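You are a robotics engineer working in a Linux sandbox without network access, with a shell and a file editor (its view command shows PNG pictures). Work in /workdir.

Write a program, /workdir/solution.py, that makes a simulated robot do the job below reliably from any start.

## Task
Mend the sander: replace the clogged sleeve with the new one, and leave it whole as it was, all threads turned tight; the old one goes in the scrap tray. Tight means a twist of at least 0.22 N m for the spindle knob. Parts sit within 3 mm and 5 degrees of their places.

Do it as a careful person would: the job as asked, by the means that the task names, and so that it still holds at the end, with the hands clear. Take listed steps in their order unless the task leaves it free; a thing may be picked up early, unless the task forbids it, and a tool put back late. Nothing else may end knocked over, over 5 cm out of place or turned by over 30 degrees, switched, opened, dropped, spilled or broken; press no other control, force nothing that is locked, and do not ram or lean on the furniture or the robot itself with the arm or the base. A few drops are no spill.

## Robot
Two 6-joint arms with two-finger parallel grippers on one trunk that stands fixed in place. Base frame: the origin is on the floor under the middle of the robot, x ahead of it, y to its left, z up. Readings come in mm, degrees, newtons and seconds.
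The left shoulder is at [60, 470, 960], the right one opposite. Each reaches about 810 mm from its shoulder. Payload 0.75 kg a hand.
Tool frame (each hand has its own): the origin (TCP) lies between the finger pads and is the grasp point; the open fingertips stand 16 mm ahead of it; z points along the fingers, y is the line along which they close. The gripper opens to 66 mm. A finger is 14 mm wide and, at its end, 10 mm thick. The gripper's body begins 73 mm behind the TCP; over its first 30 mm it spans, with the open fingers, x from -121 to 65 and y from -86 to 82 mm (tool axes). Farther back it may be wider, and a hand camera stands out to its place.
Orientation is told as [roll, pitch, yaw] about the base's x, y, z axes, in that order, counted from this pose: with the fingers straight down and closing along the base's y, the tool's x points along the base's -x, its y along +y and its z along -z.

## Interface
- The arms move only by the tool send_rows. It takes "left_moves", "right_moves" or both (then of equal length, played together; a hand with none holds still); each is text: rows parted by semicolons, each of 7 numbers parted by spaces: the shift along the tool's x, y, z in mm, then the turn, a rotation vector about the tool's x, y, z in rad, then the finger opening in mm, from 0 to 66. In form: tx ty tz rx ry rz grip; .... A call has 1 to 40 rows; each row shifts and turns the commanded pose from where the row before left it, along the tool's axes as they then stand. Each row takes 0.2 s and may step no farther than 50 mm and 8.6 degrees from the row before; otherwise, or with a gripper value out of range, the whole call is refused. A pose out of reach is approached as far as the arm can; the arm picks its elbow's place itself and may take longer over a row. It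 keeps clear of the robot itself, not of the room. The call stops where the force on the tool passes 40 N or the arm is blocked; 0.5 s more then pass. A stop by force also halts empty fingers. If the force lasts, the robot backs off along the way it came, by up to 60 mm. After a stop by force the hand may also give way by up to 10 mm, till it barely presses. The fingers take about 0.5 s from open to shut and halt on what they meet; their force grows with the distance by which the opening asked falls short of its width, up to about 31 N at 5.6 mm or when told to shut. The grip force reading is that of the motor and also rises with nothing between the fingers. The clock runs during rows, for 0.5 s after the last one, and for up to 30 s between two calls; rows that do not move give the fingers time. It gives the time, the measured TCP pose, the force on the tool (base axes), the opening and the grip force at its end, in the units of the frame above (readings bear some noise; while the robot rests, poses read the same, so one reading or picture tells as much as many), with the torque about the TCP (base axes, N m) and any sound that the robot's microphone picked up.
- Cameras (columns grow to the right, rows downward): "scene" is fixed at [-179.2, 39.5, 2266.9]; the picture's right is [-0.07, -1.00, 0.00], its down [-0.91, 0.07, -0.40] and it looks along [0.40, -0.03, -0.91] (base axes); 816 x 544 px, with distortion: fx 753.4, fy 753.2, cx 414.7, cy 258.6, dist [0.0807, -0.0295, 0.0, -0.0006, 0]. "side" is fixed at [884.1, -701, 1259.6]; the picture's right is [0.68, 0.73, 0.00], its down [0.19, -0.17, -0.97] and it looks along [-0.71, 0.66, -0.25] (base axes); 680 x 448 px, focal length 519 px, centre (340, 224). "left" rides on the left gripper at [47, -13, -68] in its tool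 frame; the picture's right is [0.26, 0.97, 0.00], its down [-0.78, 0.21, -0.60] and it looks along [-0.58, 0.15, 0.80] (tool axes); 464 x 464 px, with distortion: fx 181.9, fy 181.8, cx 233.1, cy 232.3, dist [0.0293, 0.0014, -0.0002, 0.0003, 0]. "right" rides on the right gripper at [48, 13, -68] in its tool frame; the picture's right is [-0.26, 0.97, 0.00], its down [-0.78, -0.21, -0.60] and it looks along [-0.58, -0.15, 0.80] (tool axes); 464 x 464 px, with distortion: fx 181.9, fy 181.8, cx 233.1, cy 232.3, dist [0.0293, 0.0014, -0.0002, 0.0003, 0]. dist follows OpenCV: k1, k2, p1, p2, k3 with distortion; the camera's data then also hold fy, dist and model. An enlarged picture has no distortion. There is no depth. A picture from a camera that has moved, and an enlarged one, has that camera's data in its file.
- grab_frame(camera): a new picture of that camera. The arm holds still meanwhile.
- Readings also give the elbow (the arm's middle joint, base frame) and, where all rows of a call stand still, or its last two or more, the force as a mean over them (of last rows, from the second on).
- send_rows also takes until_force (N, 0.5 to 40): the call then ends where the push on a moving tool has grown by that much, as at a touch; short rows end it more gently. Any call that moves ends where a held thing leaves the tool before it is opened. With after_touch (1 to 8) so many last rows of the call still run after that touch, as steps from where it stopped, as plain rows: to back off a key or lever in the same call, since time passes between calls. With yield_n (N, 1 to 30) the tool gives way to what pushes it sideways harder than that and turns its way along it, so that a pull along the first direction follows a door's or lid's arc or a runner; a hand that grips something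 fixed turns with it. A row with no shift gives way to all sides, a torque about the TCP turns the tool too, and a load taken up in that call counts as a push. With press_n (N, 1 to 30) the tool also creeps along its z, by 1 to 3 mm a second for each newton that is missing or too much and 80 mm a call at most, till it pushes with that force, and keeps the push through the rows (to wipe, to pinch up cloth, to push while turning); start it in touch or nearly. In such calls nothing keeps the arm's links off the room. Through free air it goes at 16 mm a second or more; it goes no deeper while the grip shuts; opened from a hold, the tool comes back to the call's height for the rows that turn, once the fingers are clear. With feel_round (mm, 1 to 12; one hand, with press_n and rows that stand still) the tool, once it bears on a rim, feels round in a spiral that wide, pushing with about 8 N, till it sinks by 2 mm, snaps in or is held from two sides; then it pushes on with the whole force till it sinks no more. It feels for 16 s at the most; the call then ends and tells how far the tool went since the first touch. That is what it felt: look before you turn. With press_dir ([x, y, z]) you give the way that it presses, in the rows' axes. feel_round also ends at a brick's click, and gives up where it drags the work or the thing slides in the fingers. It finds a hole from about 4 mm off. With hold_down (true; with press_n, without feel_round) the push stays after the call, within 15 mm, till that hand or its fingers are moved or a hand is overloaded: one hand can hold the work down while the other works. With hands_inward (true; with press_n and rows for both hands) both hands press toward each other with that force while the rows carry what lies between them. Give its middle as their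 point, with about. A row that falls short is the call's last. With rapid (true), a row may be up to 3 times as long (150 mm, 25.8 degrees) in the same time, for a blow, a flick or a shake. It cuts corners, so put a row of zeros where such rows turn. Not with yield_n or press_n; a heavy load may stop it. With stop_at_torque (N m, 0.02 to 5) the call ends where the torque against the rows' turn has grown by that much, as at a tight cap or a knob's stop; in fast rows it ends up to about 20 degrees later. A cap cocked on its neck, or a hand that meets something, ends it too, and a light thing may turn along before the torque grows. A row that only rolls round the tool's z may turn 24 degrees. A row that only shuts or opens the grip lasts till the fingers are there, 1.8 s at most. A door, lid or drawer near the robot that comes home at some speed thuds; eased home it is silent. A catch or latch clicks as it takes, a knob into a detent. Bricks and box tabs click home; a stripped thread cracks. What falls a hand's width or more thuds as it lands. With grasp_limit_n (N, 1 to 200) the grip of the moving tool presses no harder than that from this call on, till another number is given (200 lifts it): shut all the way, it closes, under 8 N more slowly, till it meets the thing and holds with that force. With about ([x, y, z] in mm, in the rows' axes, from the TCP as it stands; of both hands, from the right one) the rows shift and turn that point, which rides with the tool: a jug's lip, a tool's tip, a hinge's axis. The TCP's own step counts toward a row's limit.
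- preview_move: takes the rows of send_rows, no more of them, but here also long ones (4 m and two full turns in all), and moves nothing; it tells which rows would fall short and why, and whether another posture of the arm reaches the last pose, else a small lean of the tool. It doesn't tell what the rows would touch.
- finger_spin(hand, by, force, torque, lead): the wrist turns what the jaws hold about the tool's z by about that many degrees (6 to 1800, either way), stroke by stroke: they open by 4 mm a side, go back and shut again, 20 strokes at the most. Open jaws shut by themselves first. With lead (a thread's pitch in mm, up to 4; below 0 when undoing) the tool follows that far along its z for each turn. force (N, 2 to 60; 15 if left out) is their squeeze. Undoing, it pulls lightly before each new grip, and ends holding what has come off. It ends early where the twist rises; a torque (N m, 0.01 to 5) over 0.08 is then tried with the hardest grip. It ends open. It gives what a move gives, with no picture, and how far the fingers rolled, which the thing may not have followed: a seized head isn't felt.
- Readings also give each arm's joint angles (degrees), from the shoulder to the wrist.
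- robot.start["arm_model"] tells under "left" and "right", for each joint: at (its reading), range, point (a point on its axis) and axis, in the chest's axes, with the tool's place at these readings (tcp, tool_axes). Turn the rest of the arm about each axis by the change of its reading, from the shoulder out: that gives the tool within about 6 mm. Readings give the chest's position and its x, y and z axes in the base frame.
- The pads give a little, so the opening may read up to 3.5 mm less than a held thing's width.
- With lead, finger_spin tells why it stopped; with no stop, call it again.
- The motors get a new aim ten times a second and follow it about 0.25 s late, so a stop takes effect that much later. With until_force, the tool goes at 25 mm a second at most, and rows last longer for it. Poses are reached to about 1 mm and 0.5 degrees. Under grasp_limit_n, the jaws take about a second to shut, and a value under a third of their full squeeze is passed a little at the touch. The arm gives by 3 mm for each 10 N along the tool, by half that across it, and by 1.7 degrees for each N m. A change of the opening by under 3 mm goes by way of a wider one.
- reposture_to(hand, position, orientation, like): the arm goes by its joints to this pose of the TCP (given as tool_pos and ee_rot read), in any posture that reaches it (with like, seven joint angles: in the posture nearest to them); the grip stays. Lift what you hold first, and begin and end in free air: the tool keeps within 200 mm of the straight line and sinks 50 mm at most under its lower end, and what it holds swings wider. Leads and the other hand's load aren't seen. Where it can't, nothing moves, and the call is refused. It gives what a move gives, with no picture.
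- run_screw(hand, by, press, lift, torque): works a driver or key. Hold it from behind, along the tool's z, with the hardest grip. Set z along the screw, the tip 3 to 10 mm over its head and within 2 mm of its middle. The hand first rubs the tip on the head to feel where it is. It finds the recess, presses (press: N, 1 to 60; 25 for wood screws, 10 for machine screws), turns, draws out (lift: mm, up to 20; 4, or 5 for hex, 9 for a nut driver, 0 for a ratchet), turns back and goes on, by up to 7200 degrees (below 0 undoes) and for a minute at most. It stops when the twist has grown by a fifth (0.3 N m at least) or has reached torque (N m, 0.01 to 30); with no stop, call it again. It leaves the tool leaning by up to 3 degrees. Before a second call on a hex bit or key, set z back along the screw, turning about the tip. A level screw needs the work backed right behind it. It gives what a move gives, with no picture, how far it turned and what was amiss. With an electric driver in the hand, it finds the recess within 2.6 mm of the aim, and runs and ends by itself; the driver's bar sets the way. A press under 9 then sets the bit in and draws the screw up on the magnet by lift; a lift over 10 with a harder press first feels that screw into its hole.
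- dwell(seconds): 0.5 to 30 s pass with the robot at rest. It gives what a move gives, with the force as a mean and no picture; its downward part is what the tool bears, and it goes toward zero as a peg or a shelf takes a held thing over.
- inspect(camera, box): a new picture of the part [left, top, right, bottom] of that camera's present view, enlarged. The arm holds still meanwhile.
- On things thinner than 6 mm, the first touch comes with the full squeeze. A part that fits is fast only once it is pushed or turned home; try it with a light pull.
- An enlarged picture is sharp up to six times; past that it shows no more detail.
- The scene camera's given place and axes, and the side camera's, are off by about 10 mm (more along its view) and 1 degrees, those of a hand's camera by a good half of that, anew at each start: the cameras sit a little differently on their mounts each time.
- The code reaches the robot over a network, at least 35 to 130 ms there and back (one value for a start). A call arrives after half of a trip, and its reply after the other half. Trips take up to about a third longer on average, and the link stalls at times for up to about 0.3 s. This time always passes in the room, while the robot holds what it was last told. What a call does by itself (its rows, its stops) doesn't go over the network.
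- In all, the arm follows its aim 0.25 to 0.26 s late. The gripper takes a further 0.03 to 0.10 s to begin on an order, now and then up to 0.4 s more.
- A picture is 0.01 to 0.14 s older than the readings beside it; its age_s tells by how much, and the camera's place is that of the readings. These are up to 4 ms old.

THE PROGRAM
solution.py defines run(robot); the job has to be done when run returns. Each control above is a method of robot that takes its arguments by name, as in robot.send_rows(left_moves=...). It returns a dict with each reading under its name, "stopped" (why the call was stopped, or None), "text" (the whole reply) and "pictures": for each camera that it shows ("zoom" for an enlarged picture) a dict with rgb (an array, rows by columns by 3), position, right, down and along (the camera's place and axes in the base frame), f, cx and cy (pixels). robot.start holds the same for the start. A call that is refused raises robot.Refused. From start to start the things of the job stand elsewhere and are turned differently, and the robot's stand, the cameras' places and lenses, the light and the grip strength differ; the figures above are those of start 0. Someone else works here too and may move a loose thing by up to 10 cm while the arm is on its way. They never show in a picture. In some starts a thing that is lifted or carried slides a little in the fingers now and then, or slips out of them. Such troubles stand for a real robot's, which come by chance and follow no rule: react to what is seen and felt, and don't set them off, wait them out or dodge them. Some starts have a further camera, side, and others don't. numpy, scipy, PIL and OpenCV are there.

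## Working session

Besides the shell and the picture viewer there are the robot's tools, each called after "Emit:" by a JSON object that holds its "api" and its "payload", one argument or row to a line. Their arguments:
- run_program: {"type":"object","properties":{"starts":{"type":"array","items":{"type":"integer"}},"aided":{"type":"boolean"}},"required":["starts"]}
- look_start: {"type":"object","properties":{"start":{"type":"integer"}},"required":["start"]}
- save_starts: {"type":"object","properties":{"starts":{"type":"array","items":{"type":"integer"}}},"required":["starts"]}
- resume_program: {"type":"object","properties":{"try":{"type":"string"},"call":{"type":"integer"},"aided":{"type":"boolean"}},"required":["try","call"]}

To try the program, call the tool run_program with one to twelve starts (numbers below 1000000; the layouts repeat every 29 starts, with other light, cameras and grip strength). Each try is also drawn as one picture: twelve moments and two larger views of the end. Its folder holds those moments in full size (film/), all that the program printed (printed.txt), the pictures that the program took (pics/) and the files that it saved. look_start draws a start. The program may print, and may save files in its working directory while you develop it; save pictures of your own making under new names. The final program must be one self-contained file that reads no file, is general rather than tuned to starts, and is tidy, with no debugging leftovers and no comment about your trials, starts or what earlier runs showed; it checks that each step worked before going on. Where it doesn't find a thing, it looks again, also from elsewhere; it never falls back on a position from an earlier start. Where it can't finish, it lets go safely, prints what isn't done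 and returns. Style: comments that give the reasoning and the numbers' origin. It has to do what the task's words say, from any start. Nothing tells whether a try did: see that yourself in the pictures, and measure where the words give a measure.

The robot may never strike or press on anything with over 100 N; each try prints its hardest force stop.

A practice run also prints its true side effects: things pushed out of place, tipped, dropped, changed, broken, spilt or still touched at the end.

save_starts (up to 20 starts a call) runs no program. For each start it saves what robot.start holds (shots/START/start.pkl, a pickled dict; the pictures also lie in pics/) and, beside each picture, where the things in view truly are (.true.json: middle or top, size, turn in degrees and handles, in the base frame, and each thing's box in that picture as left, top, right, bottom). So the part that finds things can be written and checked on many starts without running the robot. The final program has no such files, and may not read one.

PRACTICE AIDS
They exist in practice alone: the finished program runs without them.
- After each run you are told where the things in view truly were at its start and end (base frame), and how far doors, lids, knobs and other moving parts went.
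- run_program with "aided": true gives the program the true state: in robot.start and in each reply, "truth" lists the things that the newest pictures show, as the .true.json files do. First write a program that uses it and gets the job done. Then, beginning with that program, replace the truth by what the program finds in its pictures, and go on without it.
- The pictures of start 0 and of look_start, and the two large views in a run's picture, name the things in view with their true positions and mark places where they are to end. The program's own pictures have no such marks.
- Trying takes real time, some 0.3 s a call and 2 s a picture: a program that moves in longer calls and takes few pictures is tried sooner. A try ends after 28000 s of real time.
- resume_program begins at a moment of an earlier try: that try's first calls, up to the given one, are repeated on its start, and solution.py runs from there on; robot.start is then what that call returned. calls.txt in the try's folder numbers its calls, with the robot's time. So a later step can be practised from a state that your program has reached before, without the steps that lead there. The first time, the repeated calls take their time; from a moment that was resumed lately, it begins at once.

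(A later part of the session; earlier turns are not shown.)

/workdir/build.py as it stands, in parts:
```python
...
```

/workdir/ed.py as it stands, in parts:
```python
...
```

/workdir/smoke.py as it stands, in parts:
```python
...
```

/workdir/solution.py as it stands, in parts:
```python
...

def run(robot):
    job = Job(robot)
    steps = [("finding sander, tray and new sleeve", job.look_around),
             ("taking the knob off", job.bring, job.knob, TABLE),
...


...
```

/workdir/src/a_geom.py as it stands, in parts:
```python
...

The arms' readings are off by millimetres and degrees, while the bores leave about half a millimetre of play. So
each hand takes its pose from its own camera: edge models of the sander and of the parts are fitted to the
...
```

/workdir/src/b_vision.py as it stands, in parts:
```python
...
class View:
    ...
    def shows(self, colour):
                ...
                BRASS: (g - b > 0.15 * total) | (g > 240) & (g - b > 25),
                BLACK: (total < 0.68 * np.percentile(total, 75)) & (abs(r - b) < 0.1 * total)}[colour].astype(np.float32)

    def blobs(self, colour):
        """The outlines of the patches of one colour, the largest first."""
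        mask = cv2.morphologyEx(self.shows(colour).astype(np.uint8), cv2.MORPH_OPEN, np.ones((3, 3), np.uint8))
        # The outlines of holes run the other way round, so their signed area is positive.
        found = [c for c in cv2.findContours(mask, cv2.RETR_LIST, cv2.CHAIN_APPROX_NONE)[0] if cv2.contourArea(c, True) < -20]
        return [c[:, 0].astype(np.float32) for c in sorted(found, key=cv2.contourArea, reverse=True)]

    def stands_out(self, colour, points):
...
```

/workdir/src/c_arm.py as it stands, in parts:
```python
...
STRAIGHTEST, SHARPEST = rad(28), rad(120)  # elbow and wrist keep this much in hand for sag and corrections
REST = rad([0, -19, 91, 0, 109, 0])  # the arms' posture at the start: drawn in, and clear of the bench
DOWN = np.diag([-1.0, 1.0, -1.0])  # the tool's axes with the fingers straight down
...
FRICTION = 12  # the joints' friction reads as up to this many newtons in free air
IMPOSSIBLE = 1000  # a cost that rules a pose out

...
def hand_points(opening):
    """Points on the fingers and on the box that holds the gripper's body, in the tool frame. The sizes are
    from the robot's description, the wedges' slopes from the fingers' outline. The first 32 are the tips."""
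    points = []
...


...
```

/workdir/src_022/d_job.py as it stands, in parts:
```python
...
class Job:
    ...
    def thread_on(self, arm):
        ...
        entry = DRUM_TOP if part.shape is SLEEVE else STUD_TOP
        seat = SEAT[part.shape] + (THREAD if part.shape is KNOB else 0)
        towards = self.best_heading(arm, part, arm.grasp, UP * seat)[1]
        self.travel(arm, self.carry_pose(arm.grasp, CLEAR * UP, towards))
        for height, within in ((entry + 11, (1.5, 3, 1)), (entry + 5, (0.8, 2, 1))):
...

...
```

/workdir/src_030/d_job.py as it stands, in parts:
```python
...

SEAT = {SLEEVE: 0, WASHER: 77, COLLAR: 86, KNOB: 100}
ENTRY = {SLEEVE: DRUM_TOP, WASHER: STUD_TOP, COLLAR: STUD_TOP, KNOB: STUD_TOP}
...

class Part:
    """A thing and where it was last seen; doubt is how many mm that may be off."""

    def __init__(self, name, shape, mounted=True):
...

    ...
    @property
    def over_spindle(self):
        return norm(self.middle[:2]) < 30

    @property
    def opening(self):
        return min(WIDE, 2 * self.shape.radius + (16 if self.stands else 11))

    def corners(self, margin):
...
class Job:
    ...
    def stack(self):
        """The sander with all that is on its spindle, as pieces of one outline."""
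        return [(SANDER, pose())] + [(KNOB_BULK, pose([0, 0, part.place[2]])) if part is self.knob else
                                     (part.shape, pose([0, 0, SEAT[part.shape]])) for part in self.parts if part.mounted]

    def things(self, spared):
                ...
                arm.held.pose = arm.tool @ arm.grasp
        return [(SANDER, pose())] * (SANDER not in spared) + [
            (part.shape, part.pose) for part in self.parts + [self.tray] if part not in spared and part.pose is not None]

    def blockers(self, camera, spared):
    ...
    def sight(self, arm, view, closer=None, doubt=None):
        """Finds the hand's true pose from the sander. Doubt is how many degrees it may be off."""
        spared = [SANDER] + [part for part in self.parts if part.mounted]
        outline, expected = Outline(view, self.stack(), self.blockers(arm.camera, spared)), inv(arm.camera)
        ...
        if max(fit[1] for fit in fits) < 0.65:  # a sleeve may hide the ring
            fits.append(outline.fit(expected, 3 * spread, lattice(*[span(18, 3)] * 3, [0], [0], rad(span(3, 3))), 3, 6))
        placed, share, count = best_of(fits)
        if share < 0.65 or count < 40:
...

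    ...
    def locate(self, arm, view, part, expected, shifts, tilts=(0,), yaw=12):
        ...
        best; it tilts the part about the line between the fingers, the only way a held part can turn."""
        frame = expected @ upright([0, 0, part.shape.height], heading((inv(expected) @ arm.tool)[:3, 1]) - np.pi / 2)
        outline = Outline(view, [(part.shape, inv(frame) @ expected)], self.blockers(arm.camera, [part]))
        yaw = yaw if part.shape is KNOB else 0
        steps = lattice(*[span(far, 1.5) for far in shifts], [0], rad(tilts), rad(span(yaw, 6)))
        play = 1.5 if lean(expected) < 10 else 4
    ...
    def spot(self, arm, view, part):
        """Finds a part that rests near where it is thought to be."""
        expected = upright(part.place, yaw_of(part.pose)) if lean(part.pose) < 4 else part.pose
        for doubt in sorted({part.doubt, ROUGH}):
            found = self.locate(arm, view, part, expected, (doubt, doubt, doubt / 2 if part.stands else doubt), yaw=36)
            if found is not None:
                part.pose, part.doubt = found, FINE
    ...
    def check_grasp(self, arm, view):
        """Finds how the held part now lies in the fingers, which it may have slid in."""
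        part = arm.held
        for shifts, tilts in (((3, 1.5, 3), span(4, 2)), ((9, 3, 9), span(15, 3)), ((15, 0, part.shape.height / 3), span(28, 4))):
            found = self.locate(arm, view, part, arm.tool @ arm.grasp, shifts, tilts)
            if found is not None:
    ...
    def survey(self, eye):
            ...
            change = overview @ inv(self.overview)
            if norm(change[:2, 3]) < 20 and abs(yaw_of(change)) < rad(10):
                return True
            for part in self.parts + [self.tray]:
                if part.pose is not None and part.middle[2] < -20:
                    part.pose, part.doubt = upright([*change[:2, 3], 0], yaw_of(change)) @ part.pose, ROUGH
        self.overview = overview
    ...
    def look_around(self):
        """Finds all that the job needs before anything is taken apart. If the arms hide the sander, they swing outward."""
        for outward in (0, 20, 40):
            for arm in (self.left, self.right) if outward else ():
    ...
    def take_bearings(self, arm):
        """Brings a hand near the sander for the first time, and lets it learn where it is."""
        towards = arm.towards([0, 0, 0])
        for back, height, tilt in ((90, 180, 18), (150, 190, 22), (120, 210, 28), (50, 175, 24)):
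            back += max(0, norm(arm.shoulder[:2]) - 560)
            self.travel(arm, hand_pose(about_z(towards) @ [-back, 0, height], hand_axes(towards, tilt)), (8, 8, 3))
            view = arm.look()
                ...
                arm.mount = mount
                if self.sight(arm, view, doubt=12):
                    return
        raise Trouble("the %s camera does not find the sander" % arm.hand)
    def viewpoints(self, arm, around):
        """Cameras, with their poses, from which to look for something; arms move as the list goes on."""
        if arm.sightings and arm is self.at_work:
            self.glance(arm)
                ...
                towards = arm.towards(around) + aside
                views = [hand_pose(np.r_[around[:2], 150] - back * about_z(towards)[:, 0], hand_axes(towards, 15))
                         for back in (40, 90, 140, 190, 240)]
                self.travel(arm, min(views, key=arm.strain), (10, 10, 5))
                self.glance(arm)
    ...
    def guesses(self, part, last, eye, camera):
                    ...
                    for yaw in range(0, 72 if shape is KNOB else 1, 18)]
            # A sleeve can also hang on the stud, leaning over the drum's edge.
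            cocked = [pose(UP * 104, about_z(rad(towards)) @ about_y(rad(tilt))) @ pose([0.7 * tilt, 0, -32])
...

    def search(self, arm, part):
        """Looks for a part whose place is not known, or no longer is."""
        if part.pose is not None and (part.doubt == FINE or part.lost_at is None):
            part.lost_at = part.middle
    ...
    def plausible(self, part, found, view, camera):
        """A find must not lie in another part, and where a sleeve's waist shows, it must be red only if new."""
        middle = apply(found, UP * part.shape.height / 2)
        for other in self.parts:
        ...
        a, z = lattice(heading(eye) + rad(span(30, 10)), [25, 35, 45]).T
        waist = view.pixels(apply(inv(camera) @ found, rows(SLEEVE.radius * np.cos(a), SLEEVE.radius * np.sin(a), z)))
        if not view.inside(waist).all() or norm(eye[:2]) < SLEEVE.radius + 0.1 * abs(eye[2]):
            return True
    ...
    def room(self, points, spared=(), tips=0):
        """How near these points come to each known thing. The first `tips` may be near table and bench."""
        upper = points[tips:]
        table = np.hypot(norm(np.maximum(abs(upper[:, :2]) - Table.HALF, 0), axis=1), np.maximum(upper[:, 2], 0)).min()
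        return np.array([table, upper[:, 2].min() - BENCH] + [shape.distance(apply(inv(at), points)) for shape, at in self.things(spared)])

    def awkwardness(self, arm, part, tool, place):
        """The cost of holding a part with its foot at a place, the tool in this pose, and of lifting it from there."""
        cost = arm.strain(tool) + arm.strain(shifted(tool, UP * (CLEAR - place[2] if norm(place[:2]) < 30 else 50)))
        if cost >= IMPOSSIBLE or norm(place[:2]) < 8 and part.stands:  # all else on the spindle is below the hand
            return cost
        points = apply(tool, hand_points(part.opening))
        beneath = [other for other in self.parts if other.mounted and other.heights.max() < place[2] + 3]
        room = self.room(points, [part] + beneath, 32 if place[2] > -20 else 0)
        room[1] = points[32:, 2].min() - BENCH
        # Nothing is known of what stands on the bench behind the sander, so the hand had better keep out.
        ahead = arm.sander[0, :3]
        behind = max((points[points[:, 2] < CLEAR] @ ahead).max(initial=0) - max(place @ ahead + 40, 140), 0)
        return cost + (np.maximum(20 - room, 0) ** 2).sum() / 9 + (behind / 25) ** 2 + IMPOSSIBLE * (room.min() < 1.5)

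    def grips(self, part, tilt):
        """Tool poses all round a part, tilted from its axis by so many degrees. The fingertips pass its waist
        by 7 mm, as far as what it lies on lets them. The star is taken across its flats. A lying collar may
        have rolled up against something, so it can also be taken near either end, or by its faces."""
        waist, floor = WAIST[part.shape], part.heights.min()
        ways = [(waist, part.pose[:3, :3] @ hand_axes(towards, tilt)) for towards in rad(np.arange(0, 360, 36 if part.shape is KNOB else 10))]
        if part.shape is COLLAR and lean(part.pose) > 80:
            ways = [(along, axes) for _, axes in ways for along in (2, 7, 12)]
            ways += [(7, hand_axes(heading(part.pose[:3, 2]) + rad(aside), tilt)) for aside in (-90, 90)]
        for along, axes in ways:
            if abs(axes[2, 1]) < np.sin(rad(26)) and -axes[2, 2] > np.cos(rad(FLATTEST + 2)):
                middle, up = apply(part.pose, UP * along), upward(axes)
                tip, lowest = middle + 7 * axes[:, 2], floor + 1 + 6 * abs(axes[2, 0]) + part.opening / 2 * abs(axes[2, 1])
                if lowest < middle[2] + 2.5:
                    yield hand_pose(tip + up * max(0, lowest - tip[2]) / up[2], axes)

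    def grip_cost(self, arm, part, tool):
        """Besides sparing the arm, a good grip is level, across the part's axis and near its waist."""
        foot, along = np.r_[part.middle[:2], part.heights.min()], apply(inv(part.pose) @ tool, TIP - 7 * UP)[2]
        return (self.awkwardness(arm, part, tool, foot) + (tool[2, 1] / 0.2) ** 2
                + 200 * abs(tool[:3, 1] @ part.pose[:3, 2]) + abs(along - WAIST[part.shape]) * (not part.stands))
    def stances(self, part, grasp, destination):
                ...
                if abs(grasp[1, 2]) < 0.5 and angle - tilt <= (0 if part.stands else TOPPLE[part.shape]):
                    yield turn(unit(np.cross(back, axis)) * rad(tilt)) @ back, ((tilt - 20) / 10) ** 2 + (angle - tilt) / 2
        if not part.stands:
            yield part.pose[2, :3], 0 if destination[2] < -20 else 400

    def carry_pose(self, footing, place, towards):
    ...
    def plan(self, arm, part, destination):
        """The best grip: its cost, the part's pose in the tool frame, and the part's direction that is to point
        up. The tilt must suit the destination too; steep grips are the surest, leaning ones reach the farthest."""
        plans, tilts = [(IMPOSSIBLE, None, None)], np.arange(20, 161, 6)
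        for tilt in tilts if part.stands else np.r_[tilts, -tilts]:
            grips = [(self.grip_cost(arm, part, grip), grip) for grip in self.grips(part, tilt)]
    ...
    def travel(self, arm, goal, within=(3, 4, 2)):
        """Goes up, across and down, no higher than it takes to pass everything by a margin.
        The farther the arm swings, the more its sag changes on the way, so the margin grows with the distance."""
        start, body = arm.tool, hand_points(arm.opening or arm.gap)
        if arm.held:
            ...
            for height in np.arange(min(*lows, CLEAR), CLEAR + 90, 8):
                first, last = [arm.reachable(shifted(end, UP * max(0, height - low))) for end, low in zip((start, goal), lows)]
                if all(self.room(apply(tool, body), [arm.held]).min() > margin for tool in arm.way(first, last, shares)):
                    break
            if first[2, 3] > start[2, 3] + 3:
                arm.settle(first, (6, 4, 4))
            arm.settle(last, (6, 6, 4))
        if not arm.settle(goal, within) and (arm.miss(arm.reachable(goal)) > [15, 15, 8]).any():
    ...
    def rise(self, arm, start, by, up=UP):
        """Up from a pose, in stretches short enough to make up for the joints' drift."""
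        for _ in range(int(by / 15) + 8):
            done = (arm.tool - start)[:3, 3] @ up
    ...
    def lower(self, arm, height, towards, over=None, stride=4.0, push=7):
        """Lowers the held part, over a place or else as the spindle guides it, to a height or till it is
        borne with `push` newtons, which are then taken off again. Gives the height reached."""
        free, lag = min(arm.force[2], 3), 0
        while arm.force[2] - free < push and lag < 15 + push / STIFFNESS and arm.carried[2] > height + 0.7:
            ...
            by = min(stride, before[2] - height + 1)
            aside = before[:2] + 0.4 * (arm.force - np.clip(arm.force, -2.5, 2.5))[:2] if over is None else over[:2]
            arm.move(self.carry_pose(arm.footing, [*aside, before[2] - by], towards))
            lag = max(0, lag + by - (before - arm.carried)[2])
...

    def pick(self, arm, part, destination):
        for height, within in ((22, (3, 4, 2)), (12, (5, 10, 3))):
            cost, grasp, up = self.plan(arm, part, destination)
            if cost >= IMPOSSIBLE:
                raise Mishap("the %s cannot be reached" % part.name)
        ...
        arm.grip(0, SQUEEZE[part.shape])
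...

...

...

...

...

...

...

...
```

```bash
cd /workdir && cat > /tmp/e.py <<'E'
from ed import *
sub('c','''from the robot's description, the wedges' slopes from the fingers' outline. The first 32 are the tips."""''','''from the robot's description, the wedges' slopes from the fingers' outline."""''')
sub('c','''IMPOSSIBLE = 1000  #''','''TIPS = 32  # the first so many of hand_points() are the fingers' last 8 mm
IMPOSSIBLE = 1000  #''')
between('d','SEAT = {SLEEVE','class Part:','''SEAT = {SLEEVE: 0, WASHER: 77, COLLAR: 86, KNOB: 100}  # the height of each part's foot on the whole sander
ENTRY = {SLEEVE: DRUM_TOP, WASHER: STUD_TOP, COLLAR: STUD_TOP, KNOB: STUD_TOP}  # where its bore meets the spindle
# Parking spots on the table, with a finger's room between each part, its neighbours and the drum. The sleeves' spot
# is the corner that both arms reach; the others are on the robot's side and on the left arm's.
SPOT = {SLEEVE: (-63, -63, 0), WASHER: (-63, 63, 0), COLLAR: (-72, -2, 0), KNOB: (6, 72, 0)}
WAIST = {SLEEVE: 51, WASHER: 4.5, COLLAR: 8, KNOB: 13}  # the height over its foot at which a part is gripped
SQUEEZE = {SLEEVE: 10, WASHER: FULL, COLLAR: FULL, KNOB: FULL}  # a sleeve is a thin tube, and is not to be crushed
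TOPPLE = {SLEEVE: 0, WASHER: 30, COLLAR: 40, KNOB: 68}  # let go at this lean (degrees), a part falls onto its foot
PITCH, THREAD = 1.25, 7.4  # the stud is M8, right-handed; the knob lies loose this far over its seat
TWIST = 0.42  # the 0.22 N m asked for, and 0.2 more for the joints' friction in the reading
STIFFNESS = 0.7  # N for each mm that the aim lies below the tool, with these soft joints
CLEAR = STUD_TOP + 16  # a part's foot at this height passes over the stud
HOVER = 18  # a carried part's height over a surface: more than the arm's sag of a centimetre
FLATTEST = 62  # the hand's greatest lean from the vertical (degrees); flatter, its body would meet the table
FINE, ROUGH = 6, 18  # how far a part may be from where it was seen from close by, and from afar
LOW = -20  # what lies below this is on the bench, not on the sander's table
SPINDLE, TABLE, TRAY = "spindle", "table", "tray"


''')
sub('d','''    """A thing and where it was last seen; doubt is how many mm that may be off."""
''','''    """A thing and where it was last seen; doubt is how many mm that may be off. Its pose is that of its foot."""
''')
sub('d','''    def over_spindle(self):
''','''    def over_spindle(self):
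        """Whether its middle is above the stack, which is 28 mm in radius."""
''')
sub('d','''    def opening(self):
''','''    def opening(self):
        """8 mm to spare on either side; less for a fallen part, which may lie close to something."""
''')
sub('d','''        return [(SANDER, pose())] + [(KNOB_BULK, pose([0, 0, part.place[2]])) if part is self.knob else
                                     (part.shape, pose([0, 0, SEAT[part.shape]])) for part in self.parts if part.mounted]
''','''        return [(SANDER, pose())] + [(KNOB_BULK, pose(UP * part.place[2])) if part is self.knob else
                                     (part.shape, pose(UP * SEAT[part.shape])) for part in self.parts if part.mounted]
''')
sub('d','''        return [(SANDER, pose())] * (SANDER not in spared) + [
            (part.shape, part.pose) for part in self.parts + [self.tray] if part not in spared and part.pose is not None]
''','''        known = [part for part in self.parts + [self.tray] if part not in spared and part.pose is not None]
        return [(SANDER, pose())] * (SANDER not in spared) + [(part.shape, part.pose) for part in known]
''')
sub('d','''        """Finds the hand's true pose from the sander. Doubt is how many degrees it may be off."""
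''','''        """Finds the hand's true pose from the sander, in ever wider searches. Doubt is how many degrees it may
        be off. A true fit meets over 0.8 of the edges, or 0.65 in poor light; a false one meets about half."""
''')
sub('d','''            fits.append(outline.fit(expected, 3 * spread, lattice(*[span(18, 3)] * 3, [0], [0], rad(span(3, 3))), 3, 6))
''','''            steps = lattice(*[span(ROUGH, 3)] * 3, [0], [0], rad(span(3, 3)))
            fits.append(outline.fit(expected, 3 * spread, steps, stride=3, leads=6))
''')
sub('d','''        frame = expected @ upright([0, 0, part.shape.height], heading((inv(expected) @ arm.tool)[:3, 1]) - np.pi / 2)
''','''        frame = expected @ upright(UP * part.shape.height, heading((inv(expected) @ arm.tool)[:3, 1]) - np.pi / 2)
''')
sub('d','''        yaw = yaw if part.shape is KNOB else 0
''','''        yaw = yaw if part.shape is KNOB else 0  # the others are round
''')
sub('d','''        """Finds a part that rests near where it is thought to be."""
''','''        """Finds a part that rests near where it is thought to be. The star repeats itself every 72 degrees."""
''')
sub('d','''            found = self.locate(arm, view, part, expected, (doubt, doubt, doubt / 2 if part.stands else doubt), yaw=36)
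''','''            shifts = (doubt, doubt, doubt / 2 if part.stands else doubt)
            found = self.locate(arm, view, part, expected, shifts, yaw=36)
''')
sub('d','''        """Finds how the held part now lies in the fingers, which it may have slid in."""
        part = arm.held
        for shifts, tilts in (((3, 1.5, 3), span(4, 2)), ((9, 3, 9), span(15, 3)), ((15, 0, part.shape.height / 3), span(28, 4))):
''','''        """Finds how the held part now lies in the fingers. It may have slid and turned in them, so the search
        widens till it covers all places on the pads."""
        part = arm.held
        for shifts, tilts in (((3, 1.5, 3), span(4, 2)), ((9, 3, 9), span(15, 3)),
                              ((15, 0, part.shape.height / 3), span(28, 4))):
''')
sub('d','''            if norm(change[:2, 3]) < 20 and abs(yaw_of(change)) < rad(10):
''','''            if norm(change[:2, 3]) < 20 and abs(yaw_of(change)) < rad(10):  # the hands' cameras make up for this much
''')
sub('d','''                if part.pose is not None and part.middle[2] < -20:
''','''                if part.pose is not None and part.middle[2] < LOW:
''')
sub('d','''        """Finds all that the job needs before anything is taken apart. If the arms hide the sander, they swing outward."""
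''','''        """Finds all that the job needs before anything is taken apart. The arms may hide the sander, so they
        swing outward till it shows."""
''')
sub('d','''        """Brings a hand near the sander for the first time, and lets it learn where it is."""
''','''        """Brings a hand near the sander for the first time, and lets it learn where it is. Camera and arm
        together may be 4 cm off as yet, so the fingertips stay 55 mm or more above the knob."""
''')
sub('d','''            back += max(0, norm(arm.shoulder[:2]) - 560)
''','''            back += max(0, norm(arm.shoulder[:2]) - 560)  # a far arm would not reach at this height
''')
sub('d','''                if self.sight(arm, view, doubt=12):
''','''                if self.sight(arm, view, doubt=12):  # twice the 6 degrees that a hand may read wrong
''')
sub('d','''        """Cameras, with their poses, from which to look for something; arms move as the list goes on."""
''','''        """Cameras, with their poses, from which to look for something: the hand as it stands, the scene camera
        with the arms out of its way, then each hand from three sides. The arms move as the list goes on."""
''')
sub('d','''                views = [hand_pose(np.r_[around[:2], 150] - back * about_z(towards)[:, 0], hand_axes(towards, 15))
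                         for back in (40, 90, 140, 190, 240)]
''','''                above, ahead = np.r_[around[:2], CLEAR + 20], about_z(towards)[:, 0]
                views = [hand_pose(above - back * ahead, hand_axes(towards, 15)) for back in range(40, 241, 50)]
''')
between('d','''            # A sleeve can also hang''','''    def search(self''','''            # A sleeve can also hang on the stud, leaning over the drum's edge; a collar can stand beside the stud.
            cocked = [pose(UP * 104, about_z(rad(towards)) @ about_y(rad(tilt))) @ pose([0.7 * tilt, 0, -32])
                      for tilt in (8, 17, 26) for towards in range(0, 360, 20) if shape is SLEEVE]
            beside = [upright([x, y, SEAT[shape]]) for x, y in lattice(*[(-16, 16)] * 2) if shape is COLLAR]
            yield slid + cocked + beside
        if shape in COLOUR:
            wide = eye.look()  # the patches are cast on a plane halfway between bench and table
            patches = [wide.on_plane(camera, blob, BENCH + 35)[:, :2] for blob in wide.blobs(COLOUR[shape])]
            places = [patch.mean(0) for patch in patches if 0.8 < np.ptp(patch, axis=0).max() / shape.radius < 5]
            places = [place for place in places if 100 * (shape is SLEEVE) < norm(place) < 600]  # not the red ring
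            tiles += (places if last is None else sorted(places, key=lambda place: norm(place - last[:2])))[:6]
        if last is not None:  # a tile is three cells wide
            offsets = span((6 if eye is self.scene else 3) * CELL, 3 * CELL)
            tiles += list(last[:2] + sorted(lattice(offsets, offsets), key=norm))
        for tile in tiles:
            cells = [(*cell, z) for cell in tile + lattice(*[span(CELL, CELL)] * 2) for z in (0, BENCH)
                     if (abs(cell).max() < Table.HALF + 15 if z == 0 else abs(cell).max() > Table.HALF - 20)]
            yield [shifted(rest, cell) for cell in cells for rest in shape.rests]

''')
sub('d','''        """Looks for a part whose place is not known, or no longer is."""
''','''        """Looks for a part whose place is not known, or no longer is, beginning where it was last known for
        sure. One never yet seen is sought on the bench between the sander and the arm."""
''')
sub('d','''        """A find must not lie in another part, and where a sleeve's waist shows, it must be red only if new."""
''','''        """A find must not lie in another part. The two sleeves differ at the waist, where dust has taken the
        red out of the clogged one; if the waist shows, it must be of the right colour."""
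''')
sub('d','''        waist = view.pixels(apply(inv(camera) @ found, rows(SLEEVE.radius * np.cos(a), SLEEVE.radius * np.sin(a), z)))
''','''        waist = view.pixels(apply(inv(camera) @ found, rows(SLEEVE.radius * np.cos(a), SLEEVE.radius * np.sin(a), z)))
''')
between('d','''        upper = points[tips:]''','''    def grips(self''','''        upper = points[tips:]
        table = np.hypot(norm(np.maximum(abs(upper[:, :2]) - Table.HALF, 0), axis=1), np.maximum(upper[:, 2], 0))
        others = [shape.distance(apply(inv(at), points)) for shape, at in self.things(spared)]
        return np.array([table.min(), upper[:, 2].min() - BENCH] + others)

    def awkwardness(self, arm, part, tool, place):
        """The cost of holding a part with its foot at a place, the tool in this pose, and of lifting it from there.
        Room is wanted up to 20 mm, twice the arm's sag, and needed up to 1.5 mm, what the arm settles to."""
        lift = CLEAR - place[2] if norm(place[:2]) < 30 else 50
        cost = arm.strain(tool) + arm.strain(shifted(tool, UP * lift))
        if cost >= IMPOSSIBLE or norm(place[:2]) < 8 and part.stands:  # on the spindle, nothing else is in the way
            return cost
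        points = apply(tool, hand_points(part.opening))
        beneath = [other for other in self.parts if other.mounted and other.heights.max() < place[2] + 3]
        room = self.room(points, [part] + beneath, TIPS if place[2] > LOW else 0)
        room[1] = points[TIPS:, 2].min() - BENCH
        # Nothing is known of what stands on the bench behind the sander, so the hand had better keep out.
        ahead = arm.sander[0, :3]
        behind = max((points[points[:, 2] < CLEAR] @ ahead).max(initial=0) - max(place @ ahead + 40, 140), 0)
        return cost + (np.maximum(20 - room, 0) ** 2).sum() / 9 + (behind / 25) ** 2 + IMPOSSIBLE * (room.min() < 1.5)

''')
sub('d','''        ways = [(waist, part.pose[:3, :3] @ hand_axes(towards, tilt)) for towards in rad(np.arange(0, 360, 36 if part.shape is KNOB else 10))]
''','''        headings = rad(np.arange(0, 360, 36 if part.shape is KNOB else 10))
        ways = [(waist, part.pose[:3, :3] @ hand_axes(towards, tilt)) for towards in headings]
''')
sub('d','''        for along, axes in ways:
            if abs(axes[2, 1]) < np.sin(rad(26)) and -axes[2, 2] > np.cos(rad(FLATTEST + 2)):
                middle, up = apply(part.pose, UP * along), upward(axes)
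                tip, lowest = middle + 7 * axes[:, 2], floor + 1 + 6 * abs(axes[2, 0]) + part.opening / 2 * abs(axes[2, 1])
''','''        for along, axes in ways:
            if abs(axes[2, 1]) < np.sin(rad(26)) and -axes[2, 2] > np.cos(rad(FLATTEST + 2)):
                middle, up = apply(part.pose, UP * along), upward(axes)
                tip = middle + 7 * axes[:, 2]
                # With the tip at this height, the lower finger's lowest corner is 1 mm over the floor.
                lowest = floor + 1 + 6 * abs(axes[2, 0]) + part.opening / 2 * abs(axes[2, 1])
''')
sub('d','''        foot, along = np.r_[part.middle[:2], part.heights.min()], apply(inv(part.pose) @ tool, TIP - 7 * UP)[2]
''','''        foot, along = np.r_[part.middle[:2], part.heights.min()], apply(inv(part.pose) @ tool, TIP - 7 * UP)[2]
''')
sub('d','''                    yield turn(unit(np.cross(back, axis)) * rad(tilt)) @ back, ((tilt - 20) / 10) ** 2 + (angle - tilt) / 2
        if not part.stands:
            yield part.pose[2, :3], 0 if destination[2] < -20 else 400
''','''                    up = turn(unit(np.cross(back, axis)) * rad(tilt)) @ back
                    yield up, ((tilt - 20) / 10) ** 2 + (angle - tilt) / 2
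        if not part.stands:
            yield part.pose[2, :3], 0 if destination[2] < LOW else 400  # in the tray it may lie as it likes
''')
sub('d','''        """The best grip: its cost, the part's pose in the tool frame, and the part's direction that is to point
        up. The tilt must suit the destination too; steep grips are the surest, leaning ones reach the farthest."""
''','''        """The best grip: its cost, the part's pose in the tool frame, and the part's direction that is to point
        up. The tilt must suit the destination too; steep grips are the surest, leaning ones reach the farthest.
        At least 20 degrees of tilt let the hand's camera see the sander past the part."""
''')
sub('d','''        """Goes up, across and down, no higher than it takes to pass everything by a margin.
        The farther the arm swings, the more its sag changes on the way, so the margin grows with the distance."""
''','''        """Goes up, across and down, no higher than it takes to pass everything by a margin. The farther the arm
        swings, the more its sag changes on the way, so the margin grows with the distance, from 14 to 40 mm."""
''')
sub('d','''                first, last = [arm.reachable(shifted(end, UP * max(0, height - low))) for end, low in zip((start, goal), lows)]
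                if all(self.room(apply(tool, body), [arm.held]).min() > margin for tool in arm.way(first, last, shares)):
                    break
''','''                first, last = [arm.reachable(shifted(end, UP * max(0, height - low)))
                               for end, low in zip((start, goal), lows)]
                way = arm.way(first, last, shares)
                if all(self.room(apply(tool, body), [arm.held]).min() > margin for tool in way):
                    break
''')
sub('d','''        """Up from a pose, in stretches short enough to make up for the joints' drift."""
''','''        """Up from a pose, in stretches short enough to make up for the joints' drift. No part weighs more than
        a newton or two, so a pull of 20 N means that something is caught."""
''')
sub('d','''        borne with `push` newtons, which are then taken off again. Gives the height reached."""
''','''        borne with `push` newtons, which are then taken off again. Gives the height reached. Friction can hide
        a touch in the force reading, so it also ends where the hand lags far behind what it was told."""
''')
sub('d','''            aside = before[:2] + 0.4 * (arm.force - np.clip(arm.force, -2.5, 2.5))[:2] if over is None else over[:2]
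''','''            # On the spindle the hand gives way by 0.4 mm to each newton of side force beyond the friction's share.
            aside = before[:2] + 0.4 * (arm.force - np.clip(arm.force, -2.5, 2.5))[:2] if over is None else over[:2]
''')
sub('d','''    def pick(self, arm, part, destination):
''','''    def pick(self, arm, part, destination):
        """Comes down on a part in stages, with a look at each, grips it and lifts it. The grip is planned anew
        after the first look, because the part may have been moved while the arm was on its way."""
''')
sub('d','''        if not -5 < arm.gap - part.shape.width(grasp) < 1.5:
''','''        if not -5 < arm.gap - part.shape.width(grasp) < 1.5:  # the pads give by up to 3.5 mm
''')
sub('d','''        cost, towards = self.best_heading(arm, arm.held, arm.footing, place)
''','''        towards = self.best_heading(arm, arm.held, arm.footing, place)[1]
''')
sub('d','''        """Stands the held part on a surface whose height is known to within doubt."""
''','''        """Stands the held part on a surface whose height is known to within doubt. Friction may feel like a
        touch, so one that comes too early is tried again with a harder push."""
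''')
sub('d','''                return self.put_down(arm, tray.place, 16)
''','''                return self.put_down(arm, tray.place, 16)  # out here the height may be that many mm off
''')
sub('d','''        about with a light push: first to where the pictures put the middle, then in a spiral round that."""
''','''        about with a push of 6 N: first to where the pictures put the middle, then in a spiral of up to 1.5 mm
        round that, three times the bore's play. It is on once it has sunk 3.5 mm past the end."""
''')
sub('d','''            arm.move(self.carry_pose(arm.footing, aside + UP * (arm.carried[2] - np.clip((6 - load) / 1.5, -3, 2.5)), towards))
''','''            down = np.clip((6 - load) / 1.5, -3, 2.5)
            arm.move(self.carry_pose(arm.footing, aside + UP * (arm.carried[2] - down), towards))
''')
sub('d','''        """Lowers the held part over the stud or the drum, down to its seat."""
''','''        """Lowers the held part over the stud or the drum, and lets go only once it is seen on its seat
        (the knob: on the thread's first turn). If it sticks on the way, it is pushed a little harder."""
''')
sub('d','''        if part.stands and norm(part.place[:2]) < 3 and part.place[2] < SEAT[part.shape] + 2.5 + THREAD * (part.shape is KNOB):
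''','''        seat = SEAT[part.shape] + (THREAD if part.shape is KNOB else 0)
        if part.stands and norm(part.place[:2]) < 3 and part.place[2] < seat + 2.5:  # within the job's 3 mm
''')
sub('d','''        right_first = part.middle[1] < 0 if part.middle[2] < -20 else goal is TRAY and not part.over_spindle
''','''        right_first = part.middle[1] < 0 if part.middle[2] < LOW else goal is TRAY and not part.over_spindle
''')
sub('d','''        """Takes a part one leg of its way."""
''','''        """Takes a part one leg of its way. It goes on the spindle only from a usual grip: upright, and with the
        camera looking over it. From any other it is first stood on the table, to be gripped anew."""
''')
sub('d','''        if destination[2] < -20:
            self.scrap(arm)
''','''        if destination[2] < LOW:
            self.scrap(arm)
''')
sub('d','''        """Turns the knob back till a stroke no longer raises it by its full 1 mm: it then lies loose on the stud."""
''','''        """Turns the knob back, four lobes (288 degrees) a stroke, till a stroke no longer raises it by the full
        1 mm that the pitch gives: it then lies loose on the stud. The thread takes 8 strokes; twice that are allowed."""
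''')
sub('d','''    def reach_for_knob(self):
''','''    def reach_for_knob(self):
        """Comes down round the knob, straightening up on the way: leaning, the camera sees more of the sander."""
''')
sub('d','''        if not 33 < arm.gap < 41:
''','''        if not 33 < arm.gap < 41:  # the star is 37 to 39 mm across, and the pads give
''')
sub('d','''    def stroke(self, degrees, **options):
''','''    def stroke(self, degrees, **options):
        """Rolls the hand, and reckons where that takes the knob."""
''')
sub('d','''        """One stroke. Near the thread's end the hand bears down with 3 to 4 N, so that the thread takes, and so
        that a loose knob stays on the stud. If it rises with the hand all the same, the fingers must not open."""
''','''        """One stroke, as far to one side of the wrist's middle as to the other. Near the thread's end the hand
        aims 5 mm low and so bears down with 3 to 4 N: the thread then takes, and a loose knob stays on the stud.
        If it rises with the hand all the same, the fingers must not open."""
''')
sub('d','''    def leave_knob(self):
''','''    def leave_knob(self):
        """Unwinds the wrist and lifts the open hand off the knob."""
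''')
sub('d','''        """Turns the seated knob on in small steps. Gives the twist reached, less the wrist's own drag."""
''','''        """Turns the seated knob on by 2 degrees at a time, so that the twist cannot overshoot by much, as far as
        the wrist's range allows. Gives the twist reached, less the wrist's own drag."""
''')
sub('d','''    def screw_down(self):
''','''    def screw_down(self):
        """Puts the knob on the stud and runs it down, slowly over the last turn and a half, till the twist grows.
        Free strokes show the wrist's drag, about 0.05 N m. A knob that is tight above its seat is not done."""
''')
sub('d','''            self.turn_knob(280, stride=18 if height > 1.8 else 6, stop_at_torque=0.25 if height > 1.8 else 0.15)
''','''            stride, torque = (18, 0.25) if height > 1.8 else (6, 0.15)
            self.turn_knob(280, stride=stride, stop_at_torque=torque)
''')
sub('e','''def run(robot):
''','''def run(robot):
    """Does the steps in their order. Each returns only once it is seen or felt to be done."""
''')
E
python /tmp/e.py && python build.py final && awk 'length>120{print FILENAME": "FNR": "length}' src/[a-e]*.py; grep -n "\-20\b" src/d_job.py; wc solution.py
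```

```text
src/b_vision.py: 261: 121
src/b_vision.py: 267: 126
src/d_job.py: 739: 121
20:LOW = -20  # what lies below this is on the bench, not on the sander's table
435:            if arm.force[2] < -20:
 1768 12929 96897 solution.py
```

```bash
cd /workdir && cat > /tmp/e.py <<'E'
from ed import *
sub('d','''        At least 20 degrees of tilt let the hand's camera see the sander past the part."""''','''        From 20 degrees of tilt on, the hand's camera sees heights well, and the spindle under the held part."""''')
sub('d','''upright, and with the
        camera looking over it. From any other it is first stood on the table, to be gripped anew."""''','''upright, and with the
        camera on the hand's low side. From any other it is first stood on the table, to be gripped anew."""''')
sub('d','''straightening up on the way: leaning, the camera sees more of the sander."""''','''with a look at each stage, straightening up as the reach allows."""''')
sub('d','''round that, three times the bore's play.''','''round that, twice the bore's play.''')
sub('a','''while the bores leave about half a millimetre of play. So''','''while the bores leave less than a millimetre of play. So''')
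sub('c','''# the arms' posture at the start: drawn in, and clear of the bench''','''# the arms' home posture: drawn in, and clear of the bench''')
sub('d','''        1 mm that the pitch gives: it then lies loose on the stud. The thread takes 8 strokes; twice that are allowed."""''','''        1 mm that the pitch gives: it then lies loose on the stud. The thread takes 8 strokes; 16 are allowed."""''')
sub('b','''        mask = cv2.morphologyEx(self.shows(colour).astype(np.uint8), cv2.MORPH_OPEN, np.ones((3, 3), np.uint8))
        # The outlines of holes run the other way round, so their signed area is positive.
        found = [c for c in cv2.findContours(mask, cv2.RETR_LIST, cv2.CHAIN_APPROX_NONE)[0] if cv2.contourArea(c, True) < -20]
''','''        mask = cv2.morphologyEx(self.shows(colour).astype(np.uint8), cv2.MORPH_OPEN, np.ones((3, 3), np.uint8))
        outlines = cv2.findContours(mask, cv2.RETR_LIST, cv2.CHAIN_APPROX_NONE)[0]
        # The outlines of holes run the other way round, so their signed area is positive.
        found = [c for c in outlines if cv2.contourArea(c, True) < -20]
''')
sub('b','''                BLACK: (total < 0.68 * np.percentile(total, 75)) & (abs(r - b) < 0.1 * total)}[colour].astype(np.float32)
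''','''                BLACK: (total < 0.68 * np.percentile(total, 75)) & (abs(r - b) < 0.1 * total),
                }[colour].astype(np.float32)
''')
E
python /tmp/e.py && python build.py final && awk 'length>120{print FILENAME": "FNR": "length}' src/[a-e]*.py; python smoke.py; cat > astdiff.py <<'E'
import ast,glob,sys,difflib
def norm(d):
    t=ast.parse(''.join(open(f).read() for f in sorted(glob.glob(d+'/[a-e]_*.py'))))
    for n in ast.walk(t):
        if isinstance(n,(ast.Module,ast.FunctionDef,ast.ClassDef)) and ast.get_docstring(n) is not None: n.body=n.body[1:] or [ast.Pass()]
    return ast.unparse(t).split('\n')
for l in difflib.unified_diff(norm(sys.argv[1]),norm('src'),n=0,lineterm=''):
    if not l.startswith('@@'): print(l[:260])
E
python astdiff.py src_030
```

```text
Stopped: the right arm does not get where it is sent. Not done: finding sander, tray and new sleeve; taking the knob off; taking the collar off; taking the washer off; putting the clogged sleeve in the scrap tray; putting the new sleeve on; putting the washer back; putting the collar back; screwing the knob on tight.
--- 
+++ 
-    MEAN, LOBE, LOW, HIGH = (17.03, 2.71, 8.7, 19.45)
+    MEAN, LOBE = (17.03, 2.71)
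+    LOW, HIGH = (8.7, 19.45)
-SANDER = Table('sander', 114, [(25, 0, 72), (23, 72, 76), (3.86, 76, 114)], [(RING, 0, 0.1), (25, 0, 0.3), (23, 76, 0.6)], [(25, 0, 72, 0.15), (3.86, 77, 113, 0.15)])
-SLEEVE = Shape('sleeve', 76, [(27.7, 0, 76)], [(27.7, 0, 0.5), (25.25, 0, 0.1), (27.7, 76, 0.1), (25.25, 76, 0.1)], [(27.7, 0, 76, 0.15)], [(0, [0]), (90, range(0, 180, 9))])
-WASHER = Shape('washer', 9, [(28, 0, 9)], [(28, 0, 0.15), (28, 9, 0.1), (4.5, 0, 0.1), (4.5, 9, 0.1)], [(28, 0, 9, 0.1)])
-COLLAR = Shape('collar', 14, [(10.95, 0, 14)], [(10.95, 0, 0.1), (10.95, 14, 0.1), (4.5, 0, 0.1), (4.5, 14, 0.1)], [(10.95, 0, 14, 0.1)], [(0, [0]), (90, range(0, 180, 18))])
-KNOB = Star('knob', 20, [(9, 0, 8), (19.75, 8, 19.5)], [(9, 0, 0.3), (4.5, 0, 0.3), (4.55, 19.6, 0.2)], [(9, 0, 8, 0.2)], [(0, range(0, 72, 18)), (180, range(0, 72, 18)), (43, range(0, 360, 20)), (90, range(0, 360, 20))])
+SANDER = Table('sander', STUD_TOP, [(25, 0, 72), (23, 72, DRUM_TOP), (3.86, DRUM_TOP, STUD_TOP)], rims=[(RING, 0, 0.1), (25, 0, 0.3), (23, DRUM_TOP, 0.6)], walls=[(25, 0, 72, 0.15), (3.86, 77, 113, 0.15)])
+SLEEVE = Shape('sleeve', 76, [(27.7, 0, 76)], rims=[(27.7, 0, 0.5), (25.25, 0, 0.1), (27.7, 76, 0.1), (25.25, 76, 0.1)], walls=[(27.7, 0, 76, 0.15)], rests=[(0, [0]), (90, range(0, 180, 9))])
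+WASHER = Shape('washer', 9, [(28, 0, 9)], rims=[(28, 0, 0.15), (28, 9, 0.1), (4.5, 0, 0.1), (4.5, 9, 0.1)], walls=[(28, 0, 9, 0.1)])
+COLLAR = Shape('collar', 14, [(10.95, 0, 14)], rims=[(10.95, 0, 0.1), (10.95, 14, 0.1), (4.5, 0, 0.1), (4.5, 14, 0.1)], walls=[(10.95, 0, 14, 0.1)], rests=[(0, [0]), (90, range(0, 180, 18))])
+KNOB = Star('knob', 20, [(9, 0, 8), (19.75, 8, 19.5)], rims=[(9, 0, 0.3), (4.5, 0, 0.3), (4.55, 19.6, 0.2)], walls=[(9, 0, 8, 0.2)], rests=[(0, range(0, 72, 18)), (180, range(0, 72, 18)), (43, range(0, 360, 20)), (90, range(0, 360, 20))])
-        found = [c for c in cv2.findContours(mask, cv2.RETR_LIST, cv2.CHAIN_APPROX_NONE)[0] if cv2.contourArea(c, True) < -20]
+        outlines = cv2.findContours(mask, cv2.RETR_LIST, cv2.CHAIN_APPROX_NONE)[0]
+        found = [c for c in outlines if cv2.contourArea(c, True) < -20]
-    def find_edges(self, at, normals, reach, image=None):
+    def find_edges(self, at, normals, reach):
-        profile = sum((sample(self.tone if image is None else image, line + k * beside) for k in (-1.5, 0, 1.5))) / 3
+        profile = sum((sample(self.tone, line + k * beside) for k in (-1.5, 0, 1.5))) / 3
-        slope = (np.sqrt((slope ** 2).mean(2)) if image is None else slope)[:, 4:-4]
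+        slope = np.sqrt((slope ** 2).mean(2))[:, 4:-4]
-        return (lambda trial: ((view.pixels(apply(trial, edges[:, :3])) - target) * normals).sum(1) / sigma, strength)
+        return (lambda at: ((view.pixels(apply(at, edges[:, :3])) - target) * normals).sum(1) / sigma, strength)
-            def miss(trial):
-                return np.concatenate([each(trial) for each in misses])
+            def miss(at):
+                return np.concatenate([each(at) for each in misses])
-                placed = placed @ step(-np.linalg.solve(slopes.T @ (weight[:, None] * slopes) + np.diag(spread ** (-2.0)), slopes.T @ (weight * r) + pull))
+                stiffness = slopes.T @ (weight[:, None] * slopes) + np.diag(spread ** (-2.0))
+                placed = placed @ step(-np.linalg.solve(stiffness, slopes.T @ (weight * r) + pull))
-    steps = lattice([0], [0], [0], rad(span(degrees, stride)), rad(span(degrees, stride)), rad(span(degrees, 1.5 * stride)))
+    steps = lattice([0], [0], [0], *[rad(span(degrees, stride))] * 2, rad(span(degrees, 1.5 * stride)))
-        met, missed = [cv2.filter2D(cells.reshape(len(offsets), -1), -1, square.reshape(len(reach), -1) / square.sum(), borderType=cv2.BORDER_CONSTANT).ravel() for cells in (green, seen - green)]
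+        kernel = square.reshape(len(reach), -1) / square.sum()
+        met, missed = [cv2.filter2D(cells.reshape(len(offsets), -1), -1, kernel, borderType=cv2.BORDER_CONSTANT).ravel() for cells in (green, seen - green)]
-        scores = Outline(coarse, [(shape, pose(axes=guess[:3, :3]))], blockers).scores(inv(camera) @ pose(guess[:3, 3]), steps)
+        outline = Outline(coarse, [(shape, pose(axes=guess[:3, :3]))], blockers)
+        scores = outline.scores(inv(camera) @ pose(guess[:3, 3]), steps)
-        placed, share, _ = (outline.fit if rank > 2 else outline.fit_closely)(inv(camera) @ lead @ centre, spread, steps, leads=1)
+        fit = outline.fit if rank > 2 else outline.fit_closely
+        placed, share, _ = fit(inv(camera) @ lead @ centre, spread, steps, leads=1)
+LIMITS = rad([[-173, -102, 21, -173, -103, -173], [173, 69, 176, 173, 124, 173]])
+STRAIGHTEST, SHARPEST = (rad(28), rad(120))
+REST = rad([0, -19, 91, 0, 109, 0])
-WIDE = 66
+WIDE, FULL = (66, 200)
+FRICTION = 12
+TIPS = 32
-FRICTION = 12
-REST = rad([0, -19, 91, 0, 109, 0])
-STRAIGHTEST, SHARPEST = (rad(28), rad(120))
-LIMITS = rad([[-173, -102, 21, -173, -103, -173], [173, 69, 176, 173, 124, 173]])
-        points.append(lattice(FINGER_X + np.linspace(-7 - 0.36 * back, 7 + 0.18 * back, 4), np.r_[sides, -sides], [16 - back]))
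+        across = FINGER_X + np.linspace(-7 - 0.36 * back, 7 + 0.18 * back, 4)
+        points.append(lattice(across, np.r_[sides, -sides], [16 - back]))
-        return View(self.robot.inspect(camera=self.name, box=np.r_[corner, corner + extent].tolist())['pictures']['zoom'])
+        reply = self.robot.inspect(camera=self.name, box=np.r_[corner, corner + extent].tolist())
+        return View(reply['pictures']['zoom'])
-        self.side = 1 if hand == 'left' else -1
-        self.base = pose([60, 470 * self.side, 960])
-        self.sander = pose()
-        self.zero, self.patch, self.sightings = (np.zeros(6), np.zeros(6), [])
+        self.side = s = 1 if hand == 'left' else -1
+        self.base = pose([60, 470 * s, 960])
+        self.sander, self.zero, self.patch, self.sightings = (pose(), np.zeros(6), np.zeros(6), [])
-        s = self.side
-    def grip(self, opening, squeeze=200):
+    def grip(self, opening, squeeze=FULL):
-SQUEEZE = {SLEEVE: 10, WASHER: 200, COLLAR: 200, KNOB: 200}
+SQUEEZE = {SLEEVE: 10, WASHER: FULL, COLLAR: FULL, KNOB: FULL}
-PITCH, THREAD, TWIST = (1.25, 7.4, 0.42)
+PITCH, THREAD = (1.25, 7.4)
+TWIST = 0.42
+LOW = -20
-        return [(SANDER, pose())] + [(KNOB_BULK, pose([0, 0, part.place[2]])) if part is self.knob else (part.shape, pose([0, 0, SEAT[part.shape]])) for part in self.parts if part.mounted]
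+        return [(SANDER, pose())] + [(KNOB_BULK, pose(UP * part.place[2])) if part is self.knob else (part.shape, pose(UP * SEAT[part.shape])) for part in self.parts if part.mounted]
-        return [(SANDER, pose())] * (SANDER not in spared) + [(part.shape, part.pose) for part in self.parts + [self.tray] if part not in spared and part.pose is not None]
+        known = [part for part in self.parts + [self.tray] if part not in spared and part.pose is not None]
+        return [(SANDER, pose())] * (SANDER not in spared) + [(part.shape, part.pose) for part in known]
-            fits.append(outline.fit(expected, 3 * spread, lattice(*[span(18, 3)] * 3, [0], [0], rad(span(3, 3))), 3, 6))
+            steps = lattice(*[span(ROUGH, 3)] * 3, [0], [0], rad(span(3, 3)))
+            fits.append(outline.fit(expected, 3 * spread, steps, stride=3, leads=6))
-        frame = expected @ upright([0, 0, part.shape.height], heading((inv(expected) @ arm.tool)[:3, 1]) - np.pi / 2)
+        frame = expected @ upright(UP * part.shape.height, heading((inv(expected) @ arm.tool)[:3, 1]) - np.pi / 2)
-            found = self.locate(arm, view, part, expected, (doubt, doubt, doubt / 2 if part.stands else doubt), yaw=36)
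+            shifts = (doubt, doubt, doubt / 2 if part.stands else doubt)
+            found = self.locate(arm, view, part, expected, shifts, yaw=36)
-                if part.pose is not None and part.middle[2] < -20:
+                if part.pose is not None and part.middle[2] < LOW:
-                views = [hand_pose(np.r_[around[:2], 150] - back * about_z(towards)[:, 0], hand_axes(towards, 15)) for back in (40, 90, 140, 190, 240)]
+                above, ahead = (np.r_[around[:2], CLEAR + 20], about_z(towards)[:, 0])
+                views = [hand_pose(above - back * ahead, hand_axes(towards, 15)) for back in range(40, 241, 50)]
-            tiles += list(last[:2] + sorted(lattice(*[span(6 * CELL if eye is self.scene else 3 * CELL, 3 * CELL)] * 2), key=norm))
+            offsets = span((6 if eye is self.scene else 3) * CELL, 3 * CELL)
+            tiles += list(last[:2] + sorted(lattice(offsets, offsets), key=norm))
-        table = np.hypot(norm(np.maximum(abs(upper[:, :2]) - Table.HALF, 0), axis=1), np.maximum(upper[:, 2], 0)).min()
-        return np.array([table, upper[:, 2].min() - BENCH] + [shape.distance(apply(inv(at), points)) for shape, at in self.things(spared)])
+        table = np.hypot(norm(np.maximum(abs(upper[:, :2]) - Table.HALF, 0), axis=1), np.maximum(upper[:, 2], 0))
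+        others = [shape.distance(apply(inv(at), points)) for shape, at in self.things(spared)]
+        return np.array([table.min(), upper[:, 2].min() - BENCH] + others)
-        cost = arm.strain(tool) + arm.strain(shifted(tool, UP * (CLEAR - place[2] if norm(place[:2]) < 30 else 50)))
+        lift = CLEAR - place[2] if norm(place[:2]) < 30 else 50
+        cost = arm.strain(tool) + arm.strain(shifted(tool, UP * lift))
-        room = self.room(points, [part] + beneath, 32 if place[2] > -20 else 0)
-        room[1] = points[32:, 2].min() - BENCH
+        room = self.room(points, [part] + beneath, TIPS if place[2] > LOW else 0)
+        room[1] = points[TIPS:, 2].min() - BENCH
-        ways = [(waist, part.pose[:3, :3] @ hand_axes(towards, tilt)) for towards in rad(np.arange(0, 360, 36 if part.shape is KNOB else 10))]
+        headings = rad(np.arange(0, 360, 36 if part.shape is KNOB else 10))
+        ways = [(waist, part.pose[:3, :3] @ hand_axes(towards, tilt)) for towards in headings]
-                tip, lowest = (middle + 7 * axes[:, 2], floor + 1 + 6 * abs(axes[2, 0]) + part.opening / 2 * abs(axes[2, 1]))
+                tip = middle + 7 * axes[:, 2]
+                lowest = floor + 1 + 6 * abs(axes[2, 0]) + part.opening / 2 * abs(axes[2, 1])
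-                    yield (turn(unit(np.cross(back, axis)) * rad(tilt)) @ back, ((tilt - 20) / 10) ** 2 + (angle - tilt) / 2)
+                    up = turn(unit(np.cross(back, axis)) * rad(tilt)) @ back
+                    yield (up, ((tilt - 20) / 10) ** 2 + (angle - tilt) / 2)
-            yield (part.pose[2, :3], 0 if destination[2] < -20 else 400)
+            yield (part.pose[2, :3], 0 if destination[2] < LOW else 400)
-                if all((self.room(apply(tool, body), [arm.held]).min() > margin for tool in arm.way(first, last, shares))):
+                way = arm.way(first, last, shares)
+                if all((self.room(apply(tool, body), [arm.held]).min() > margin for tool in way)):
-        cost, towards = self.best_heading(arm, arm.held, arm.footing, place)
+        towards = self.best_heading(arm, arm.held, arm.footing, place)[1]
-            arm.move(self.carry_pose(arm.footing, aside + UP * (arm.carried[2] - np.clip((6 - load) / 1.5, -3, 2.5)), towards))
+            down = np.clip((6 - load) / 1.5, -3, 2.5)
+            arm.move(self.carry_pose(arm.footing, aside + UP * (arm.carried[2] - down), towards))
-        if part.stands and norm(part.place[:2]) < 3 and (part.place[2] < SEAT[part.shape] + 2.5 + THREAD * (part.shape is KNOB)):
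+        seat = SEAT[part.shape] + (THREAD if part.shape is KNOB else 0)
+        if part.stands and norm(part.place[:2]) < 3 and (part.place[2] < seat + 2.5):
-        right_first = part.middle[1] < 0 if part.middle[2] < -20 else goal is TRAY and (not part.over_spindle)
+        right_first = part.middle[1] < 0 if part.middle[2] < LOW else goal is TRAY and (not part.over_spindle)
-        if destination[2] < -20:
+        if destination[2] < LOW:
-            self.turn_knob(280, stride=18 if height > 1.8 else 6, stop_at_torque=0.25 if height > 1.8 else 0.15)
+            stride, torque = (18, 0.25) if height > 1.8 else (6, 0.15)
+            self.turn_knob(280, stride=stride, stop_at_torque=torque)
```

```bash
cd /workdir && python - <<'E'
from ed import *
sub('e','''    except (Trouble, robot.Refused) as trouble:
''','''    except Exception as trouble:  # whatever went wrong, the hands must still let go and draw back
''')
E
python build.py final && python smoke.py | cut -c1-80
```

```text
Stopped: the right arm does not get where it is sent. Not done: finding sander, 
```

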